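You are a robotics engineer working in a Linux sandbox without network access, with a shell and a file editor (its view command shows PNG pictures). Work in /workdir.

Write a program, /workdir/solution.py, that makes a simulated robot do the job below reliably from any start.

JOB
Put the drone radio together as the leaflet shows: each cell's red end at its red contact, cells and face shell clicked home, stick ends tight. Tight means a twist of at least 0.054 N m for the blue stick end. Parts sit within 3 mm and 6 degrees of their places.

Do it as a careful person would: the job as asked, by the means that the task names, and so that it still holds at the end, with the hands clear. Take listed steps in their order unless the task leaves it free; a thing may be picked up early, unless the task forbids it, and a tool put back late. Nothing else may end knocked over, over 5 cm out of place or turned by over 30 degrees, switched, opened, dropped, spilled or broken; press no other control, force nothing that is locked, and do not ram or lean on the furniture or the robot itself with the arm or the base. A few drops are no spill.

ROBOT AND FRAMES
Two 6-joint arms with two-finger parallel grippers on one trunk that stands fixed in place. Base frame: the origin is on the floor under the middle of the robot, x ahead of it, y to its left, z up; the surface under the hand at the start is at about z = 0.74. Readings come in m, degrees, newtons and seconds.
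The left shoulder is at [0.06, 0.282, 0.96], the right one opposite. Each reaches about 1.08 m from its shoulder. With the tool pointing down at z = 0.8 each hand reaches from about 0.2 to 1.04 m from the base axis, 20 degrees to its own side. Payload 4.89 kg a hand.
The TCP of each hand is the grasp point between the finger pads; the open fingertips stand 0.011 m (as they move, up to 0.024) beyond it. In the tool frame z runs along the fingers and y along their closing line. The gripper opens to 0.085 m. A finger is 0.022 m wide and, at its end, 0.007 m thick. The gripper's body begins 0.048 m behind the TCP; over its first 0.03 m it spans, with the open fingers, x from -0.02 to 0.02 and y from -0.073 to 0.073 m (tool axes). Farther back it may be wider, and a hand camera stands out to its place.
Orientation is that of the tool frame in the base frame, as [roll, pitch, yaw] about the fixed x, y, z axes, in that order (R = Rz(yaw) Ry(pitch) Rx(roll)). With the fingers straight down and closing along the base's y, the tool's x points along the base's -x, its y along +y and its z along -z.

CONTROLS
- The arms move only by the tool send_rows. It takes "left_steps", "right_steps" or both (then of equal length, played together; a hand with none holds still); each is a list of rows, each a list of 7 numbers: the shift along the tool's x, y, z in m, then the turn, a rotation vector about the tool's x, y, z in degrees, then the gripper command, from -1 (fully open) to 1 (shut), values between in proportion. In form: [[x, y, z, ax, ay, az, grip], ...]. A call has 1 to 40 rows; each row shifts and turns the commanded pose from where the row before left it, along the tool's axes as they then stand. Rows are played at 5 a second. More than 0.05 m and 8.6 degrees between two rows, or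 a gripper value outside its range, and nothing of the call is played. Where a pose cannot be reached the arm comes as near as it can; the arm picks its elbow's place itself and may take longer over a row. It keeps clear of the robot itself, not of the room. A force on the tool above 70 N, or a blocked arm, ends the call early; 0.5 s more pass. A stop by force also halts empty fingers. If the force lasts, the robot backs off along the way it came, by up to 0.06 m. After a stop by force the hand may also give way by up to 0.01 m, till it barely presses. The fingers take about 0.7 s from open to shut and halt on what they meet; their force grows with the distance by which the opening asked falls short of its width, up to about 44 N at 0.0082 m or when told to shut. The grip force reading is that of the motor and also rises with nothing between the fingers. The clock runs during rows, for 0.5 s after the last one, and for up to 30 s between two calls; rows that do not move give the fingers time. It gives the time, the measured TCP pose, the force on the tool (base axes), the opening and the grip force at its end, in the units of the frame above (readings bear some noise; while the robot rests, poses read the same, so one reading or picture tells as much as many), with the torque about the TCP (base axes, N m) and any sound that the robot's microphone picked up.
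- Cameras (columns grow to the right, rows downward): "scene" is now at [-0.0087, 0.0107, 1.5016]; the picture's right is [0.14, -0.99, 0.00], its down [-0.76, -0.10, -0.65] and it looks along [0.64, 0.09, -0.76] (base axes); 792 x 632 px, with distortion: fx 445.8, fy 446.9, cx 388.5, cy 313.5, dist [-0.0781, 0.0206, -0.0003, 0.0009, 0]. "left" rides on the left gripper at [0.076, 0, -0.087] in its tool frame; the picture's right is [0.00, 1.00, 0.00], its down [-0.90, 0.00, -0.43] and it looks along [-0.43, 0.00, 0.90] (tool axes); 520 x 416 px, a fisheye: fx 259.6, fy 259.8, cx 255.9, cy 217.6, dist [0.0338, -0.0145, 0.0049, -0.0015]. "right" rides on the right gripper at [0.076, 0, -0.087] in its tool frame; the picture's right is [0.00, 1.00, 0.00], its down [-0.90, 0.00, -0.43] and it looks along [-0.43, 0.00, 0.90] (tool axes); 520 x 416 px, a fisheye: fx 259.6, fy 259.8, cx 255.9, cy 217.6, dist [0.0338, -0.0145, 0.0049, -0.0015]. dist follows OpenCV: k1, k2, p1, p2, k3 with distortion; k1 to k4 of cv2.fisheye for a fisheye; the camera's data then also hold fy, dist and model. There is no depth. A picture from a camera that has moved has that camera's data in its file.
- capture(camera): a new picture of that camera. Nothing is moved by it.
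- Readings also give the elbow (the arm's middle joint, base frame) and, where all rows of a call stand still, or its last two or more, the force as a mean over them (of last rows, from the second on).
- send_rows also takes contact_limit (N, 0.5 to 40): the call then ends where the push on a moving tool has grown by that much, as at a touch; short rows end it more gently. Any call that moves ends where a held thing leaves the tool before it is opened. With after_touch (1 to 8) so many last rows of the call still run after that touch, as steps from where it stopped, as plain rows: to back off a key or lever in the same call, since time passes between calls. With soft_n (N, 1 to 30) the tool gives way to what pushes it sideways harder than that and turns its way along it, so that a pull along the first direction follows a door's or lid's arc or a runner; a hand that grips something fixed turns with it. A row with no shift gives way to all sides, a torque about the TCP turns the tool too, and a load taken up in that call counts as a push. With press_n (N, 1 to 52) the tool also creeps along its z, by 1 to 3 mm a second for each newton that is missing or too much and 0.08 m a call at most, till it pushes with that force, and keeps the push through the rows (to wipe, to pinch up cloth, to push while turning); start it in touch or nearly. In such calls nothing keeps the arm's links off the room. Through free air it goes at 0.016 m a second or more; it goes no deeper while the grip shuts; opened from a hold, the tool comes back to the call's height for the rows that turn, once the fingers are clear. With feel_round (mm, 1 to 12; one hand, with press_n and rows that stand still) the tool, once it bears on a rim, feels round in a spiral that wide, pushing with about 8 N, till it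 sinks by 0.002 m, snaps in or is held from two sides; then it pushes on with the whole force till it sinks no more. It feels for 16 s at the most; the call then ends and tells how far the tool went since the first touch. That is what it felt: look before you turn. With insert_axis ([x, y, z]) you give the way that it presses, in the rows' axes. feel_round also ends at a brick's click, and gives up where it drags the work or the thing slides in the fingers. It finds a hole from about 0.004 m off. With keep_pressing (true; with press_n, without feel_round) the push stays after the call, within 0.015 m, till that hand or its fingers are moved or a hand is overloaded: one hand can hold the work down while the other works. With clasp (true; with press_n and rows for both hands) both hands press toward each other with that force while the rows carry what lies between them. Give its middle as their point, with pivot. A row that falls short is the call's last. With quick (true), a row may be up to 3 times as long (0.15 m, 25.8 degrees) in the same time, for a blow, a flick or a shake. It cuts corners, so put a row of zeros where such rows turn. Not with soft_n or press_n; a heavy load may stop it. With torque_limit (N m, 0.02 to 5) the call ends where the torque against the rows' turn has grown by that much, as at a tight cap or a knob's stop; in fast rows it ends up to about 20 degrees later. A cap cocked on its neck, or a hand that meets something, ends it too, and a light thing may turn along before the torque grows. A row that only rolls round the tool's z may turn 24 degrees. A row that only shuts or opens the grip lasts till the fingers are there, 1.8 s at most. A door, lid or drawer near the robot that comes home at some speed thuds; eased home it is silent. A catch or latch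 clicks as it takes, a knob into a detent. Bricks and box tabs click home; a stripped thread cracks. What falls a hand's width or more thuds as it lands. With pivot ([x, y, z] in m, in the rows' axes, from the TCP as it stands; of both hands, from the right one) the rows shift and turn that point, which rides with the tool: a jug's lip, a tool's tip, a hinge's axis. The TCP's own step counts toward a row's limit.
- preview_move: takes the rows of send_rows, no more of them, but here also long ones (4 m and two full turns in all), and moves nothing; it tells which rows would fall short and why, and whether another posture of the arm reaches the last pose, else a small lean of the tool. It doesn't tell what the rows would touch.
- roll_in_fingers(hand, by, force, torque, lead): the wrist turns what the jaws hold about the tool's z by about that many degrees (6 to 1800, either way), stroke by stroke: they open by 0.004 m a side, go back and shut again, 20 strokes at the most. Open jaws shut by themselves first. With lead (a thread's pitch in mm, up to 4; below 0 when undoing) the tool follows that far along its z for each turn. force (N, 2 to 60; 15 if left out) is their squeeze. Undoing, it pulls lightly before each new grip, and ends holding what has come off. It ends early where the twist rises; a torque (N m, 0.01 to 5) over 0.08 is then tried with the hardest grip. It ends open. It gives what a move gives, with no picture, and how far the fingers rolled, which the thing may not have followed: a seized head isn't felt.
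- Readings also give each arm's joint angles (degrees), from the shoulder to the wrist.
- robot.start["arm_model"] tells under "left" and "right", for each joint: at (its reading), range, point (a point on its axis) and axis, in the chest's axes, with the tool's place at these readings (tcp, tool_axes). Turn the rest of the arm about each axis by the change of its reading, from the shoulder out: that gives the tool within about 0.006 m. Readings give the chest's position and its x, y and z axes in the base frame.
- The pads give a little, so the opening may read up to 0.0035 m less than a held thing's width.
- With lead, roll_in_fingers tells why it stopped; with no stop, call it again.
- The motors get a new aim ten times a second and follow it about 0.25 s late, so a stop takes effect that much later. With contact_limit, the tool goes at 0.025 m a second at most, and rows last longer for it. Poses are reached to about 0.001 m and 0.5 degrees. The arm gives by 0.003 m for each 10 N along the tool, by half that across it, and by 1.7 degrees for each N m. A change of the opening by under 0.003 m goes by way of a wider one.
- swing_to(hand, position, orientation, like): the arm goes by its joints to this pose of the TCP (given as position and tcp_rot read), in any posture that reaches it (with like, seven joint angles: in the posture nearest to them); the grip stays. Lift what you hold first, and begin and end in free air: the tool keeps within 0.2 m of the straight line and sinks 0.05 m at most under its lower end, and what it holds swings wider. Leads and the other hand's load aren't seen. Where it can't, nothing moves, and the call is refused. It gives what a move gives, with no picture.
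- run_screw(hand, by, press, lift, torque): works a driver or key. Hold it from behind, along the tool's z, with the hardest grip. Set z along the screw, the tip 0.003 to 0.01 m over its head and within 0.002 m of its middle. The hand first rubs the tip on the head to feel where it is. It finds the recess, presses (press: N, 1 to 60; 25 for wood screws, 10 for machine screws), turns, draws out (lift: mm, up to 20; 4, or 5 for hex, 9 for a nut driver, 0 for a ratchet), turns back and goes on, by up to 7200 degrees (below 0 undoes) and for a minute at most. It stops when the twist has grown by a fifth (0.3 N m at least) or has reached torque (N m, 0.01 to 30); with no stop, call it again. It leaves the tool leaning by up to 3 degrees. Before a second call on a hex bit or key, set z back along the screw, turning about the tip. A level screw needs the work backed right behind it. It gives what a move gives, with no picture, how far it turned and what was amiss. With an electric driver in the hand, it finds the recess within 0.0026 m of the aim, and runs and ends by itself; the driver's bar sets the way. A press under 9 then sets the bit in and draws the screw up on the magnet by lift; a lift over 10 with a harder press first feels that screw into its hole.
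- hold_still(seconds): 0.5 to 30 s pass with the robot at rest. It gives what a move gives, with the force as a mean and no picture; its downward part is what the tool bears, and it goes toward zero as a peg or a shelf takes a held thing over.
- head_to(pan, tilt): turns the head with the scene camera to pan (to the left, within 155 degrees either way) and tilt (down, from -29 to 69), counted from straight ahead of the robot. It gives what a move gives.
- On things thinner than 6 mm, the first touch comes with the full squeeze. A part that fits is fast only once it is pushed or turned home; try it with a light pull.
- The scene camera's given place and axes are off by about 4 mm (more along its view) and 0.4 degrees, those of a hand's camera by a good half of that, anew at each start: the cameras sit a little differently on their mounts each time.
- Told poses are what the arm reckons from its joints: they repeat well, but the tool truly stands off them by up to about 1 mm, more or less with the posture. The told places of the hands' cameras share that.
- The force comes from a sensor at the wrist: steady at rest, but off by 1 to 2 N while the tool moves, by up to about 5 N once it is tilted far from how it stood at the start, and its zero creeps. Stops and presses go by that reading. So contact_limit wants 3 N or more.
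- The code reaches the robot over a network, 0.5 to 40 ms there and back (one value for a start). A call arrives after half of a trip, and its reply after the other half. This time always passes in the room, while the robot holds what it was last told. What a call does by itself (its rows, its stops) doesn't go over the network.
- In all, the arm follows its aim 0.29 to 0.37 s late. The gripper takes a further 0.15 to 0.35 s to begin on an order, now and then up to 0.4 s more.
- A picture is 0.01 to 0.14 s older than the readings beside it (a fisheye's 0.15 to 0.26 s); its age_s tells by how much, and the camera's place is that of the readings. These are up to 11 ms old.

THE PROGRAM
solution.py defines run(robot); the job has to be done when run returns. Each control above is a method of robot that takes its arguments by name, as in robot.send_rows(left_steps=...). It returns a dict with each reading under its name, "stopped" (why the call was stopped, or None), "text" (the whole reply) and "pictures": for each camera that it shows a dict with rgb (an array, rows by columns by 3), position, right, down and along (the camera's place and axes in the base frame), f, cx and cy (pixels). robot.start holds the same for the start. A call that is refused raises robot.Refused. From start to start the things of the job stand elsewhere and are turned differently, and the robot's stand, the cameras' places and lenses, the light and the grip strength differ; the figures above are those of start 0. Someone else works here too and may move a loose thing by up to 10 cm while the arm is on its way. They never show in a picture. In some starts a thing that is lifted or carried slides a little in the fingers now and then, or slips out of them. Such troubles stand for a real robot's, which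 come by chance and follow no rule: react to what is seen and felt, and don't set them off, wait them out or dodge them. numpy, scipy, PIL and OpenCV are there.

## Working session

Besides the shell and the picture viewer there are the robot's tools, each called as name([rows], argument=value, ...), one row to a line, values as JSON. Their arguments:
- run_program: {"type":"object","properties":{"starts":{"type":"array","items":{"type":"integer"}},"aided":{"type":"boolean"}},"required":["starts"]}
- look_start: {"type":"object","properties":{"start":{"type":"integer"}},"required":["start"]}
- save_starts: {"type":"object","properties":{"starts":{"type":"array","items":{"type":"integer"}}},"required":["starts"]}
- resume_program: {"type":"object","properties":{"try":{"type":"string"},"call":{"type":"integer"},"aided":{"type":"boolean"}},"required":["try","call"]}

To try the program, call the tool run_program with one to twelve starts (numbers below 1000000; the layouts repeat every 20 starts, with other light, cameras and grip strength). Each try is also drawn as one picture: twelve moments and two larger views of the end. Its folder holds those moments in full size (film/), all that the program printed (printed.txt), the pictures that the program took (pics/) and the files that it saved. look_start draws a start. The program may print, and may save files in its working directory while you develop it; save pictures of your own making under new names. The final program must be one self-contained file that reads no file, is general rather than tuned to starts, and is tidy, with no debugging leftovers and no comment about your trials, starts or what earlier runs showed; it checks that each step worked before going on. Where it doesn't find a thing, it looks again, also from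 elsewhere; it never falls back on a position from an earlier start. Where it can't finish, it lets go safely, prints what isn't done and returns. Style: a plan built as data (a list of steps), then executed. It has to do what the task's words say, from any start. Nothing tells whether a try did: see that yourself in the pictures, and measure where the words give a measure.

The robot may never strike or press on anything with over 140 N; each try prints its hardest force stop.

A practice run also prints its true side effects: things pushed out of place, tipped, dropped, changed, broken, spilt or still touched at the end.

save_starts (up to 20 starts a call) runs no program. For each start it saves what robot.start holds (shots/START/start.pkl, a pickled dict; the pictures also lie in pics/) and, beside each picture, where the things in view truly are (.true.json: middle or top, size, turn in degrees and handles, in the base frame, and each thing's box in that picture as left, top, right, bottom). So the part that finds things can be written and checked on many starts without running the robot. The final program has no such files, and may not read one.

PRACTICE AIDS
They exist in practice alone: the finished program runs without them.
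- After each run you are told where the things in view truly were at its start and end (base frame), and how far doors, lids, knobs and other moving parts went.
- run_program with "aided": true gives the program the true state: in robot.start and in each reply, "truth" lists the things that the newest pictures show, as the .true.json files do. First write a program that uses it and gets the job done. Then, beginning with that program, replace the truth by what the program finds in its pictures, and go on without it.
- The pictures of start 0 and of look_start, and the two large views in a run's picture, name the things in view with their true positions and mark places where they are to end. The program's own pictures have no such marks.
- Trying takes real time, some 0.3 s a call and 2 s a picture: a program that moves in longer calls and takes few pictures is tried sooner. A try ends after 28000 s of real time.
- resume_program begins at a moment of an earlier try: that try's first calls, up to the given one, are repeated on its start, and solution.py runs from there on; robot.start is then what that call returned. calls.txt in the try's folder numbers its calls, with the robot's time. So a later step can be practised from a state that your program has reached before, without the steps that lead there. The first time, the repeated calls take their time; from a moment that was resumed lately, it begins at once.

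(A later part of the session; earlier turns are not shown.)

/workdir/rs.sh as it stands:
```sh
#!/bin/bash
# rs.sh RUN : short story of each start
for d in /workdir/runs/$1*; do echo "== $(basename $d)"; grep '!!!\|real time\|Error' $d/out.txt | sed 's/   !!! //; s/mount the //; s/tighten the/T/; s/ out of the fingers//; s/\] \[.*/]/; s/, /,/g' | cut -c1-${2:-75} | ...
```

run_program(starts=[330,331,332,333,334,335,336,337,338,339,343,344], aided=true)

```text
start 330: the program ran to its end; ended at 869 s after 374 calls; force stops 0; side effects: none; picture: runs/035_start330/film.png
truly, at the start (base frame, m): radio back shell middle [0.667, 0.069, 0.751], turned -90.0 degrees; stick gimbal middle [0.676, -0.079, 0.762], turned -18.0 degrees; stick gimbal middle [0.429, 0.095, 0.762], turned -23.0 degrees; lithium cell middle [0.543, 0.073, 0.752], turned 18.0 degrees; lithium cell middle [0.441, -0.007, 0.749], turned -75.0 degrees; radio face shell middle [0.532, 0.278, 0.757], turned -151.0 degrees; blue stick end middle [0.51, -0.124, 0.749], turned 41.0 degrees; blue stick end middle [0.664, -0.239, 0.749], turned 149.0 degrees; purple spacer middle [0.588, 0.511, 0.763], turned -90.0 degrees; purple spacer middle [0.638, 0.511, 0.763], turned -90.0 degrees; yellow plug middle [0.625, -0.33, 0.746], turned 180.0 degrees; red plug middle [0.57, -0.272, 0.746], turned 180.0 degrees; purple spacer middle [0.538, 0.511, 0.763], turned -90.0 degrees; purple spacer middle [0.688, 0.511, 0.763], turned -90.0 degrees; blue plug middle [0.515, -0.317, 0.746], turned 180.0 degrees; peg board middle [0.638, 0.535, 0.747], turned -90.0 degrees
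truly, at the end (base frame, m): radio back shell middle [0.666, 0.068, 0.751], turned -90.0 degrees; stick gimbal middle [0.678, 0.116, 0.766], turned -2.0 degrees; stick gimbal middle [0.677, 0.02, 0.766], turned -2.0 degrees; radio face shell middle [0.655, 0.068, 0.771], turned -90.0 degrees; blue stick end middle [0.678, 0.116, 0.79], turned 48.0 degrees; blue stick end middle [0.677, 0.02, 0.79], turned 155.0 degrees; purple spacer middle [0.538, 0.511, 0.763], turned -90.0 degrees; brass thumb nut middle [0.538, 0.559, 0.753], turned -90.0 degrees; purple spacer middle [0.588, 0.511, 0.763], turned -90.0 degrees; orange motor arm middle [0.533, 0.674, 0.757], turned -90.0 degrees; brass thumb nut middle [0.588, 0.559, 0.753], turned -90.0 degrees; blue plug middle [0.515, -0.317, 0.746], turned 180.0 degrees; green plug middle [0.46, -0.28, 0.746], turned 180.0 degrees; purple spacer middle [0.638, 0.511, 0.763], turned -90.0 degrees; silver motor arm middle [0.598, 0.674, 0.757], turned -90.0 degrees; brass thumb nut middle [0.638, 0.559, 0.753], turned -90.0 degrees

start 331: the program ran to its end; ended at 647 s after 249 calls; force stops 0; side effects: none; picture: runs/035_start331/film.png
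truly, at the start (base frame, m): radio back shell middle [0.722, 0.121, 0.751], turned 8.0 degrees; stick gimbal middle [0.57, -0.138, 0.762], turned -85.0 degrees; stick gimbal middle [0.694, -0.16, 0.762], turned -153.0 degrees; lithium cell middle [0.536, 0.292, 0.749], turned -71.0 degrees; lithium cell middle [0.583, 0.181, 0.749], turned 86.0 degrees; radio face shell middle [0.71, 0.364, 0.757], turned 115.0 degrees; blue stick end middle [0.723, -0.007, 0.749], turned -154.0 degrees; blue stick end middle [0.792, -0.027, 0.749], turned -88.0 degrees; green plug middle [0.51, -0.23, 0.746], turned 180.0 degrees; red plug middle [0.62, -0.222, 0.746], turned 180.0 degrees; blue plug middle [0.565, -0.267, 0.746], turned 180.0 degrees; peg block middle [0.67, -0.085, 0.747], turned -90.0 degrees; yellow plug middle [0.675, -0.28, 0.746], turned 180.0 degrees; cell rest middle [0.535, 0.13, 0.749], turned -90.0 degrees; purple spacer middle [0.638, 0.561, 0.763], turned -90.0 degrees; purple spacer middle [0.588, 0.561, 0.763], turned -90.0 degrees
truly, at the end (base frame, m): radio back shell middle [0.725, 0.122, 0.751], turned 7.0 degrees; stick gimbal middle [0.676, 0.127, 0.766], turned -84.0 degrees; stick gimbal middle [0.771, 0.139, 0.766], turned -174.0 degrees; radio face shell middle [0.726, 0.111, 0.771], turned 7.0 degrees; blue stick end middle [0.771, 0.139, 0.79], turned -162.0 degrees; blue stick end middle [0.676, 0.127, 0.79], turned -91.0 degrees; purple spacer middle [0.588, 0.561, 0.763], turned -90.0 degrees; brass thumb nut middle [0.588, 0.609, 0.753], turned -90.0 degrees; purple spacer middle [0.638, 0.561, 0.763], turned -90.0 degrees; orange motor arm middle [0.583, 0.724, 0.757], turned -90.0 degrees; brass thumb nut middle [0.638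, 0.609, 0.753], turned -90.0 degrees

start 332: the program ran to its end; ended at 682 s after 271 calls; force stops 0; side effects: none; picture: runs/035_start332/film.png
truly, at the start (base frame, m): radio back shell middle [0.688, 0.125, 0.751], turned 72.0 degrees; stick gimbal middle [0.519, -0.011, 0.762], turned 122.0 degrees; stick gimbal middle [0.771, -0.072, 0.762], turned -138.0 degrees; lithium cell middle [0.553, 0.364, 0.749], turned -139.0 degrees; lithium cell middle [0.541, 0.115, 0.757], turned -89.0 degrees; radio face shell middle [0.707, 0.434, 0.757], turned 42.0 degrees; blue stick end middle [0.587, -0.046, 0.749], turned 122.0 degrees; blue stick end middle [0.729, -0.011, 0.749], turned -78.0 degrees; yellow plug middle [0.675, -0.23, 0.746], turned 180.0 degrees; blue plug middle [0.565, -0.217, 0.746], turned 180.0 degrees; red plug middle [0.62, -0.172, 0.746], turned 180.0 degrees; green plug middle [0.51, -0.18, 0.746], turned 180.0 degrees; peg block middle [0.67, -0.035, 0.747], turned -90.0 degrees; radio leaflet middle [0.955, 0.207, 0.873], turned -83.0 degrees; purple spacer middle [0.688, 0.611, 0.763], turned -90.0 degrees; purple spacer middle [0.738, 0.611, 0.763], turned -90.0 degrees
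truly, at the end (base frame, m): radio back shell middle [0.689, 0.125, 0.751], turned 71.0 degrees; stick gimbal middle [0.694, 0.174, 0.766], turned 70.0 degrees; stick gimbal middle [0.662, 0.083, 0.766], turned 160.0 degrees; radio face shell middle [0.699, 0.121, 0.771], turned 71.0 degrees; blue stick end middle [0.662, 0.083, 0.79], turned 123.0 degrees; blue stick end middle [0.694, 0.174, 0.79], turned -82.0 degrees; purple spacer middle [0.588, 0.611, 0.763], turned -90.0 degrees; brass thumb nut middle [0.588, 0.659, 0.753], turned -90.0 degrees; purple spacer middle [0.638, 0.611, 0.763], turned -90.0 degrees

start 333: the program ran to its end; ended at 629 s after 249 calls; force stops 0; side effects: none; picture: runs/035_start333/film.png
truly, at the start (base frame, m): radio back shell middle [0.67, 0.183, 0.751], turned -80.0 degrees; stick gimbal middle [0.51, -0.017, 0.762], turned 2.0 degrees; stick gimbal middle [0.667, 0.025, 0.762], turned 47.0 degrees; lithium cell middle [0.502, 0.202, 0.751], turned -14.0 degrees; lithium cell middle [0.519, 0.063, 0.749], turned 178.0 degrees; radio face shell middle [0.652, 0.36, 0.757], turned -3.0 degrees; blue stick end middle [0.623, -0.122, 0.749], turned -74.0 degrees; blue stick end middle [0.779, 0.029, 0.749], turned -69.0 degrees; yellow plug middle [0.675, -0.23, 0.746], turned 180.0 degrees; red plug middle [0.62, -0.172, 0.746], turned 180.0 degrees; blue plug middle [0.565, -0.217, 0.746], turned 180.0 degrees; peg block middle [0.67, -0.035, 0.747], turned -90.0 degrees; green plug middle [0.51, -0.18, 0.746], turned 180.0 degrees; radio leaflet middle [0.946, 0.217, 0.873], turned -101.0 degrees; purple spacer middle [0.688, 0.611, 0.763], turned -90.0 degrees; purple spacer middle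 [0.738, 0.611, 0.763], turned -90.0 degrees
truly, at the end (base frame, m): radio back shell middle [0.67, 0.182, 0.751], turned -80.0 degrees; stick gimbal middle [0.69, 0.137, 0.766], turned 9.0 degrees; stick gimbal middle [0.673, 0.232, 0.766], turned 99.0 degrees; radio face shell middle [0.66, 0.18, 0.771], turned -80.0 degrees; blue stick end middle [0.673, 0.232, 0.79], turned -78.0 degrees; blue stick end middle [0.69, 0.137, 0.79], turned -74.0 degrees; purple spacer middle [0.588, 0.611, 0.763], turned -90.0 degrees; brass thumb nut middle [0.588, 0.659, 0.753], turned -90.0 degrees; purple spacer middle [0.638, 0.611, 0.763], turned -90.0 degrees

start 334: the program ran to its end; ended at 675 s after 272 calls; force stops 0; side effects: none; picture: runs/035_start334/film.png
truly, at the start (base frame, m): radio back shell middle [0.589, 0.148, 0.751], turned -90.0 degrees; stick gimbal middle [0.433, 0.018, 0.762], turned -57.0 degrees; stick gimbal middle [0.474, 0.359, 0.762], turned -109.0 degrees; lithium cell middle [0.468, 0.242, 0.752], turned 161.0 degrees; lithium cell middle [0.367, 0.102, 0.749], turned 77.0 degrees; radio face shell middle [0.597, 0.356, 0.757], turned -96.0 degrees; blue stick end middle [0.462, -0.054, 0.749], turned -144.0 degrees; blue stick end middle [0.658, -0.014, 0.749], turned 164.0 degrees; peg block middle [0.57, -0.035, 0.747], turned -90.0 degrees; purple spacer middle [0.538, 0.611, 0.763], turned -90.0 degrees; purple spacer middle [0.588, 0.611, 0.763], turned -90.0 degrees; red plug middle [0.52, -0.172, 0.746], turned 180.0 degrees; purple spacer middle [0.488, 0.611, 0.763], turned -90.0 degrees; purple spacer middle [0.638, 0.611, 0.763], turned -90.0 degrees; yellow plug middle [0.575, -0.23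, 0.746], turned 180.0 degrees; peg board middle [0.588, 0.635, 0.747], turned -90.0 degrees
truly, at the end (base frame, m): radio back shell middle [0.59, 0.146, 0.751], turned -90.0 degrees; stick gimbal middle [0.602, 0.098, 0.766], turned -91.0 degrees; stick gimbal middle [0.602, 0.194, 0.766], turned -91.0 degrees; radio face shell middle [0.58, 0.146, 0.771], turned -90.0 degrees; blue stick end middle [0.602, 0.194, 0.79], turned -143.0 degrees; blue stick end middle [0.602, 0.098, 0.79], turned 122.0 degrees; purple spacer middle [0.488, 0.611, 0.763], turned -90.0 degrees; purple spacer middle [0.538, 0.611, 0.763], turned -90.0 degrees; brass thumb nut middle [0.488, 0.659, 0.753], turned -90.0 degrees; brass thumb nut middle [0.538, 0.659, 0.753], turned -90.0 degrees; purple spacer middle [0.588, 0.611, 0.763], turned -90.0 degrees; orange motor arm middle [0.483, 0.774, 0.757], turned -90.0 degrees; brass thumb nut middle [0.588, 0.659, 0.753], turned -90.0 degrees; peg board middle [0.588, 0.635, 0.747], turned -90.0 degrees; purple spacer middle [0.638, 0.611, 0.763], turned -90.0 degrees; silver motor arm middle [0.548, 0.774, 0.757], turned -90.0 degrees

start 335: the program ran to its end; ended at 624 s after 249 calls; force stops 0; side effects: none; picture: runs/035_start335/film.png
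truly, at the start (base frame, m): radio back shell middle [0.578, 0.048, 0.751], turned -96.0 degrees; stick gimbal middle [0.451, -0.117, 0.762], turned -179.0 degrees; stick gimbal middle [0.472, -0.193, 0.762], turned -151.0 degrees; lithium cell middle [0.417, 0.111, 0.751], turned -137.0 degrees; lithium cell middle [0.385, -0.011, 0.749], turned -132.0 degrees; radio face shell middle [0.547, 0.318, 0.757], turned -59.0 degrees; blue stick end middle [0.537, -0.125, 0.749], turned -45.0 degrees; blue stick end middle [0.642, -0.081, 0.759], turned -37.0 degrees; cell rest middle [0.45, 0.08, 0.749], turned -88.0 degrees; yellow plug middle [0.575, -0.33, 0.746], turned -180.0 degrees; red plug middle [0.52, -0.272, 0.746], turned -180.0 degrees; wiring chart middle [0.89, -0.5, 0.923], turned -90.0 degrees; radio leaflet middle [0.828, 0.138, 0.873], turned -93.0 degrees; blue plug middle [0.465, -0.317, 0.746], turned -180.0 degrees; peg block middle [0.663, -0.097, 0.747], turned -104.0 degrees; purple spacer middle [0.538, 0.511, 0.763], turned -90.0 degrees
truly, at the end (base frame, m): radio back shell middle [0.578, 0.047, 0.751], turned -96.0 degrees; stick gimbal middle [0.595, 0.094, 0.766], turned 173.0 degrees; stick gimbal middle [0.584, -0.002, 0.766], turned 173.0 degrees; radio face shell middle [0.568, 0.049, 0.771], turned -96.0 degrees; blue stick end middle [0.595, 0.094, 0.79], turned -47.0 degrees; blue stick end middle [0.584, -0.002, 0.79], turned -46.0 degrees; purple spacer middle [0.488, 0.511, 0.763], turned -90.0 degrees; brass thumb nut middle [0.488, 0.559, 0.753], turned -90.0 degrees; purple spacer middle [0.538, 0.511, 0.763], turned -90.0 degrees; brass thumb nut middle [0.538, 0.559, 0.753], turned -90.0 degrees; orange motor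 arm middle [0.483, 0.674, 0.757], turned -90.0 degrees; purple spacer middle [0.588, 0.511, 0.763], turned -90.0 degrees; brass thumb nut middle [0.588, 0.559, 0.753], turned -90.0 degrees; silver motor arm middle [0.548, 0.674, 0.757], turned -90.0 degrees; blue plug middle [0.465, -0.317, 0.746], turned -180.0 degrees; peg board middle [0.588, 0.535, 0.747], turned -90.0 degrees

start 336: the program ran to its end; ended at 811 s after 340 calls; force stops 0; side effects: none; picture: runs/035_start336/film.png
truly, at the start (base frame, m): radio back shell middle [0.674, 0.152, 0.751], turned 104.0 degrees; stick gimbal middle [0.464, -0.047, 0.762], turned -87.0 degrees; stick gimbal middle [0.65, -0.004, 0.762], turned -152.0 degrees; lithium cell middle [0.464, 0.16, 0.752], turned -180.0 degrees; lithium cell middle [0.55, -0.003, 0.749], turned -73.0 degrees; radio face shell middle [0.642, 0.399, 0.757], turned -65.0 degrees; blue stick end middle [0.689, -0.181, 0.749], turned 162.0 degrees; blue stick end middle [0.727, -0.048, 0.749], turned -63.0 degrees; cell rest middle [0.482, 0.11, 0.749], turned -91.0 degrees; red plug middle [0.57, -0.222, 0.746], turned 180.0 degrees; blue plug middle [0.515, -0.267, 0.746], turned 180.0 degrees; green plug middle [0.46, -0.23, 0.746], turned 180.0 degrees; yellow plug middle [0.625, -0.28, 0.746], turned 180.0 degrees; peg block middle [0.62, -0.085, 0.747], turned -90.0 degrees; radio leaflet middle [0.894, 0.182, 0.873], turned -89.0 degrees; purple spacer middle [0.538, 0.561, 0.763], turned -90.0 degrees
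truly, at the end (base frame, m): radio back shell middle [0.677, 0.151, 0.751], turned 104.0 degrees; stick gimbal middle [0.677, 0.101, 0.766], turned -77.0 degrees; stick gimbal middle [0.654, 0.195, 0.766], turned -167.0 degrees; radio face shell middle [0.687, 0.153, 0.771], turned 104.0 degrees; blue stick end middle [0.677, 0.101, 0.79], turned 164.0 degrees; blue stick end middle [0.654, 0.195, 0.79], turned -64.0 degrees; purple spacer middle [0.538, 0.561, 0.763], turned -90.0 degrees; brass thumb nut middle [0.538, 0.609, 0.753], turned -90.0 degrees; purple spacer middle [0.588, 0.561, 0.763], turned -90.0 degrees; brass thumb nut middle [0.588, 0.609, 0.753], turned -90.0 degrees; orange motor arm middle [0.533, 0.724, 0.757], turned -90.0 degrees; purple spacer middle [0.638, 0.561, 0.763], turned -90.0 degrees; brass thumb nut middle [0.638, 0.609, 0.753], turned -90.0 degrees; peg board middle [0.638, 0.585, 0.747], turned -90.0 degrees; silver motor arm middle [0.598, 0.724, 0.757], turned -90.0 degrees

start 337: the program ran to its end; ended at 636 s after 249 calls; force stops 0; side effects: none; picture: runs/035_start337/film.png
truly, at the start (base frame, m): radio back shell middle [0.63, 0.142, 0.751], turned -135.0 degrees; stick gimbal middle [0.746, -0.109, 0.762], turned 50.0 degrees; stick gimbal middle [0.526, -0.14, 0.762], turned 113.0 degrees; lithium cell middle [0.46, 0.281, 0.749], turned -129.0 degrees; lithium cell middle [0.472, 0.059, 0.757], turned -85.0 degrees; radio face shell middle [0.615, 0.34, 0.757], turned 4.0 degrees; blue stick end middle [0.607, -0.006, 0.749], turned 125.0 degrees; blue stick end middle [0.703, -0.018, 0.749], turned 143.0 degrees; red plug middle [0.57, -0.222, 0.746], turned 180.0 degrees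; yellow plug middle [0.625, -0.28, 0.746], turned 180.0 degrees; peg block middle [0.62, -0.085, 0.747], turned -90.0 degrees; blue plug middle [0.515, -0.267, 0.746], turned 180.0 degrees; green plug middle [0.46, -0.23, 0.746], turned 180.0 degrees; cell rest middle [0.467, 0.111, 0.749], turned -85.0 degrees; wiring chart middle [0.94, -0.45, 0.923], turned -90.0 degrees; radio leaflet middle [0.91, 0.187, 0.873], turned -96.0 degrees
truly, at the end (base frame, m): radio back shell middle [0.632, 0.141, 0.751], turned -134.0 degrees; stick gimbal middle [0.673, 0.168, 0.766], turned 45.0 degrees; stick gimbal middle [0.606, 0.099, 0.766], turned 45.0 degrees; radio face shell middle [0.624, 0.149, 0.771], turned -134.0 degrees; blue stick end middle [0.606, 0.099, 0.79], turned 128.0 degrees; blue stick end middle [0.673, 0.168, 0.79], turned 148.0 degrees; purple spacer middle [0.538, 0.561, 0.763], turned -90.0 degrees; brass thumb nut middle [0.538, 0.609, 0.753], turned -90.0 degrees; purple spacer middle [0.588, 0.561, 0.763], turned -90.0 degrees; brass thumb nut middle [0.588, 0.609, 0.753], turned -90.0 degrees; orange motor arm middle [0.533, 0.724, 0.757], turned -90.0 degrees; purple spacer middle [0.638, 0.561, 0.763], turned -90.0 degrees; brass thumb nut middle [0.638, 0.609, 0.753], turned -90.0 degrees; peg board middle [0.638, 0.585, 0.747], turned -90.0 degrees

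start 338: the program ran to its end; ended at 753 s after 291 calls; force stops 0; side effects: none; picture: runs/035_start338/film.png
truly, at the start (base frame, m): radio back shell middle [0.751, 0.069, 0.751], turned -91.0 degrees; stick gimbal middle [0.597, -0.121, 0.762], turned -118.0 degrees; stick gimbal middle [0.828, -0.1, 0.762], turned 6.0 degrees; lithium cell middle [0.578, 0.207, 0.749], turned 163.0 degrees; lithium cell middle [0.616, -0.016, 0.749], turned 109.0 degrees; radio face shell middle [0.684, 0.281, 0.757], turned -8.0 degrees; blue stick end middle [0.665, -0.089, 0.749], turned -134.0 degrees; blue stick end middle [0.728, -0.184, 0.749], turned 19.0 degrees; green plug middle [0.56, -0.28, 0.746], turned 180.0 degrees; red plug middle [0.67, -0.272, 0.746], turned 180.0 degrees; blue plug middle [0.615, -0.317, 0.746], turned 180.0 degrees; peg block middle [0.72, -0.135, 0.747], turned -90.0 degrees; yellow plug middle [0.725, -0.33, 0.746], turned 180.0 degrees; purple spacer middle [0.638, 0.511, 0.763], turned -90.0 degrees; purple spacer middle [0.688, 0.511, 0.763], turned -90.0 degrees; purple spacer middle [0.738, 0.511, 0.763], turned -90.0 degrees
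truly, at the end (base frame, m): radio back shell middle [0.751, 0.067, 0.751], turned -92.0 degrees; stick gimbal middle [0.761, 0.018, 0.766], turned -93.0 degrees; stick gimbal middle [0.765, 0.114, 0.766], turned -3.0 degrees; radio face shell middle [0.741, 0.067, 0.771], turned -93.0 degrees; blue stick end middle [0.761, 0.018, 0.79], turned -133.0 degrees; blue stick end middle [0.765, 0.114, 0.79], turned 17.0 degrees; purple spacer middle [0.638, 0.511, 0.763], turned -90.0 degrees; brass thumb nut middle [0.638, 0.559, 0.753], turned -90.0 degrees

start 339: the program ran to its end; ended at 641 s after 254 calls; force stops 0; side effects: none; picture: runs/035_start339/film.png
truly, at the start (base frame, m): radio back shell middle [0.622, 0.12, 0.751], turned -83.0 degrees; stick gimbal middle [0.426, 0.009, 0.762], turned -49.0 degrees; stick gimbal middle [0.54, -0.149, 0.762], turned 156.0 degrees; lithium cell middle [0.449, 0.301, 0.751], turned 30.0 degrees; lithium cell middle [0.467, 0.189, 0.757], turned -64.0 degrees; radio face shell middle [0.599, 0.334, 0.757], turned -90.0 degrees; blue stick end middle [0.406, -0.097, 0.749], turned -109.0 degrees; blue stick end middle [0.709, -0.145, 0.749], turned -5.0 degrees; peg block middle [0.57, -0.085, 0.747], turned -90.0 degrees; red plug middle [0.52, -0.222, 0.746], turned 180.0 degrees; yellow plug middle [0.575, -0.28, 0.746], turned 180.0 degrees; blue plug middle [0.465, -0.267, 0.746], turned 180.0 degrees; green plug middle [0.41, -0.23, 0.746], turned 180.0 degrees; radio leaflet middle [0.83, 0.139, 0.873], turned -89.0 degrees; cell rest middle [0.444, 0.235, 0.749], turned -64.0 degrees; purple spacer middle [0.638, 0.561, 0.763], turned -90.0 degrees
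truly, at the end (base frame, m): radio back shell middle [0.622, 0.12, 0.751], turned -84.0 degrees; stick gimbal middle [0.628, 0.169, 0.766], turned -85.0 degrees; stick gimbal middle [0.639, 0.073, 0.766], turned -174.0 degrees; radio face shell middle [0.611, 0.119, 0.771], turned -83.0 degrees; blue stick end middle [0.628, 0.169, 0.79], turned -118.0 degrees; blue stick end middle [0.639, 0.073, 0.79], turned 5.0 degrees; purple spacer middle [0.488, 0.561, 0.763], turned -90.0 degrees; brass thumb nut middle [0.488, 0.609, 0.753], turned -90.0 degrees; purple spacer middle [0.538, 0.561, 0.763], turned -90.0 degrees; brass thumb nut middle [0.538, 0.609, 0.753], turned -90.0 degrees; orange motor arm middle [0.483, 0.724, 0.757], turned -90.0 degrees; purple spacer middle [0.588, 0.561, 0.763], turned -90.0 degrees; brass thumb nut middle [0.588, 0.609, 0.753], turned -90.0 degrees; peg board middle [0.588, 0.585, 0.747], turned -90.0 degrees; silver motor arm middle [0.548, 0.724, 0.757], turned -90.0 degrees; purple spacer middle [0.638, 0.561, 0.763], turned -90.0 degrees

start 343: the program ran to its end; ended at 646 s after 262 calls; force stops 0; side effects: none; picture: runs/035_start343/film.png
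truly, at the start (base frame, m): radio back shell middle [0.701, 0.036, 0.751], turned -65.0 degrees; stick gimbal middle [0.557, -0.155, 0.762], turned -48.0 degrees; stick gimbal middle [0.863, -0.214, 0.762], turned 35.0 degrees; lithium cell middle [0.53, 0.243, 0.749], turned 16.0 degrees; lithium cell middle [0.509, -0.026, 0.751], turned -14.0 degrees; radio face shell middle [0.717, 0.283, 0.757], turned -73.0 degrees; blue stick end middle [0.669, -0.137, 0.749], turned 3.0 degrees; blue stick end middle [0.735, -0.121, 0.749], turned -105.0 degrees; cell rest middle [0.536, 0.019, 0.749], turned -86.0 degrees; purple spacer middle [0.588, 0.461, 0.763], turned -90.0 degrees; purple spacer middle [0.638, 0.461, 0.763], turned -90.0 degrees; purple spacer middle [0.688, 0.461, 0.763], turned -90.0 degrees; green plug middle [0.51, -0.33, 0.746], turned 180.0 degrees; purple spacer middle [0.738, 0.461, 0.763], turned -90.0 degrees; blue plug middle [0.565, -0.367, 0.746], turned 180.0 degrees; red plug middle [0.62, -0.322, 0.746], turned 180.0 degrees
truly, at the end (base frame, m): radio back shell middle [0.701, 0.032, 0.751], turned -66.0 degrees; stick gimbal middle [0.693, 0.081, 0.766], turned -67.0 degrees; stick gimbal middle [0.731, -0.007, 0.766], turned 23.0 degrees; radio face shell middle [0.692, 0.028, 0.771], turned -66.0 degrees; blue stick end middle [0.693, 0.081, 0.79], turned 1.0 degrees; blue stick end middle [0.731, -0.007, 0.79], turned -107.0 degrees; purple spacer middle [0.588, 0.461, 0.763], turned -90.0 degrees; brass thumb nut middle [0.588, 0.509, 0.753], turned -90.0 degrees; orange motor arm middle [0.583, 0.624, 0.757], turned -90.0 degrees; green plug middle [0.51, -0.33, 0.746], turned 180.0 degrees; blue plug middle [0.565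, -0.367, 0.746], turned 180.0 degrees; purple spacer middle [0.638, 0.461, 0.763], turned -90.0 degrees; brass thumb nut middle [0.638, 0.509, 0.753], turned -90.0 degrees

start 344: the program ran to its end; ended at 661 s after 271 calls; force stops 0; side effects: none; picture: runs/035_start344/film.png
truly, at the start (base frame, m): radio back shell middle [0.723, 0.15, 0.751], turned -67.0 degrees; stick gimbal middle [0.588, 0.033, 0.762], turned -93.0 degrees; stick gimbal middle [0.726, -0.14, 0.762], turned 170.0 degrees; lithium cell middle [0.522, 0.398, 0.749], turned -94.0 degrees; lithium cell middle [0.512, 0.125, 0.751], turned -7.0 degrees; radio face shell middle [0.667, 0.379, 0.757], turned -118.0 degrees; blue stick end middle [0.537, -0.071, 0.749], turned -32.0 degrees; blue stick end middle [0.707, -0.01, 0.749], turned -124.0 degrees; green plug middle [0.51, -0.18, 0.746], turned 180.0 degrees; blue plug middle [0.565, -0.217, 0.746], turned 180.0 degrees; red plug middle [0.62, -0.172, 0.746], turned 180.0 degrees; yellow plug middle [0.675, -0.23, 0.746], turned 180.0 degrees; peg block middle [0.67, -0.035, 0.747], turned -90.0 degrees; cell rest middle [0.563, 0.171, 0.749], turned -108.0 degrees; purple spacer middle [0.588, 0.611, 0.763], turned -90.0 degrees; purple spacer middle [0.638, 0.611, 0.763], turned -90.0 degrees
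truly, at the end (base frame, m): radio back shell middle [0.724, 0.148, 0.751], turned -67.0 degrees; stick gimbal middle [0.716, 0.197, 0.766], turned -68.0 degrees; stick gimbal middle [0.754, 0.109, 0.766], turned -158.0 degrees; radio face shell middle [0.715, 0.144, 0.771], turned -67.0 degrees; blue stick end middle [0.716, 0.197, 0.79], turned -31.0 degrees; blue stick end middle [0.754, 0.109, 0.79], turned -129.0 degrees; purple spacer middle [0.588, 0.611, 0.763], turned -90.0 degrees; brass thumb nut middle [0.588, 0.659, 0.753], turned -90.0 degrees; purple spacer middle [0.638, 0.611, 0.763], turned -90.0 degrees
```

```bash
cd /workdir && ./rs.sh 035 200 | head -120; python /tmp/ins4.py 035
```

```text
== 035_start330
right cell: the fingers met something|right cell: the cell has to be taken afresh|right cell: the fingers missed the cell|face shell: the face shell slipped|left stick end: the stick end is not where it was|The radio is together.|real time 999 cpu 103|
== 035_start331
The radio is together.|real time 747 cpu 52|
== 035_start332
right gimbal: the fingers missed the gimbal|The radio is together.|real time 787 cpu 56|
== 035_start333
The radio is together.|real time 769 cpu 58|
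== 035_start334
right stick end: the fingers missed the stick end|The radio is together.|real time 772 cpu 60|
== 035_start335
The radio is together.|real time 737 cpu 54|
== 035_start336
right cell: the fingers met something|right cell: the cell has to be taken afresh|right cell: the cell slipped|left cell: the fingers missed the cell|left cell: the cell slipped|left cell: the cell has to be taken afresh|The radio is together.|real time 939 cpu 69|
== 035_start337
The radio is together.|real time 759 cpu 57|
== 035_start338
2 right gimbal: the right arm was stopped: out of reach|T left stick end: the right arm was stopped: out of reach|The radio is together.|real time 845 cpu 72|
== 035_start339
The radio is together.|real time 758 cpu 64|
== 035_start343
The radio is together.|real time 734 cpu 54|
== 035_start344
left stick end: the fingers missed the stick end|The radio is together.|real time 739 cpu 57|
lithium cell red ahead 15 told-cam [-0.05  0.  ] mean(ahead,left) [ 0.06 -0.26] sd [0.49 0.44] press 0 search 0 
stick gimbal 22 told-cam [-0.03  0.02] mean(ahead,left) [ 0.02 -0.06] sd [0.67 0.47] press 0 search 0 
radio face shell 12 told-cam [0.03 0.09] mean(ahead,left) [-0.23  0.24] sd [0.68 0.41] press 1 search 0 
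blue stick end 22 told-cam [-0.05  0.05] mean(ahead,left) [-0.05 -0.24] sd [0.72 0.63] press 3 search 0 
lithium cell red behind 9 told-cam [ 0.13 -0.06] mean(ahead,left) [-0.02 -0.3 ] sd [0.54 0.57] press 0 search 0 
```

```bash
cd /workdir && cat build.sh && wc -l src/*.py && ./build.sh final && wc -l solution.py && awk 'length>100' solution.py | wc -l
```

```text
#!/bin/bash
cd /workdir; cat src/[a-y]_*.py > lib.py
[ "$1" = dev ] && cat lib.py src/z_dev.py $2 > solution.py
[ "$1" = final ] && cp lib.py solution.py
exit 0
   91 src/a_geom.py
  219 src/b_models.py
  340 src/c_vision.py
  226 src/d_kinds.py
  174 src/e_hand.py
  249 src/f_bench.py
  393 src/g_job.py
   81 src/z_dev.py
 1773 total
1692 solution.py
0
```

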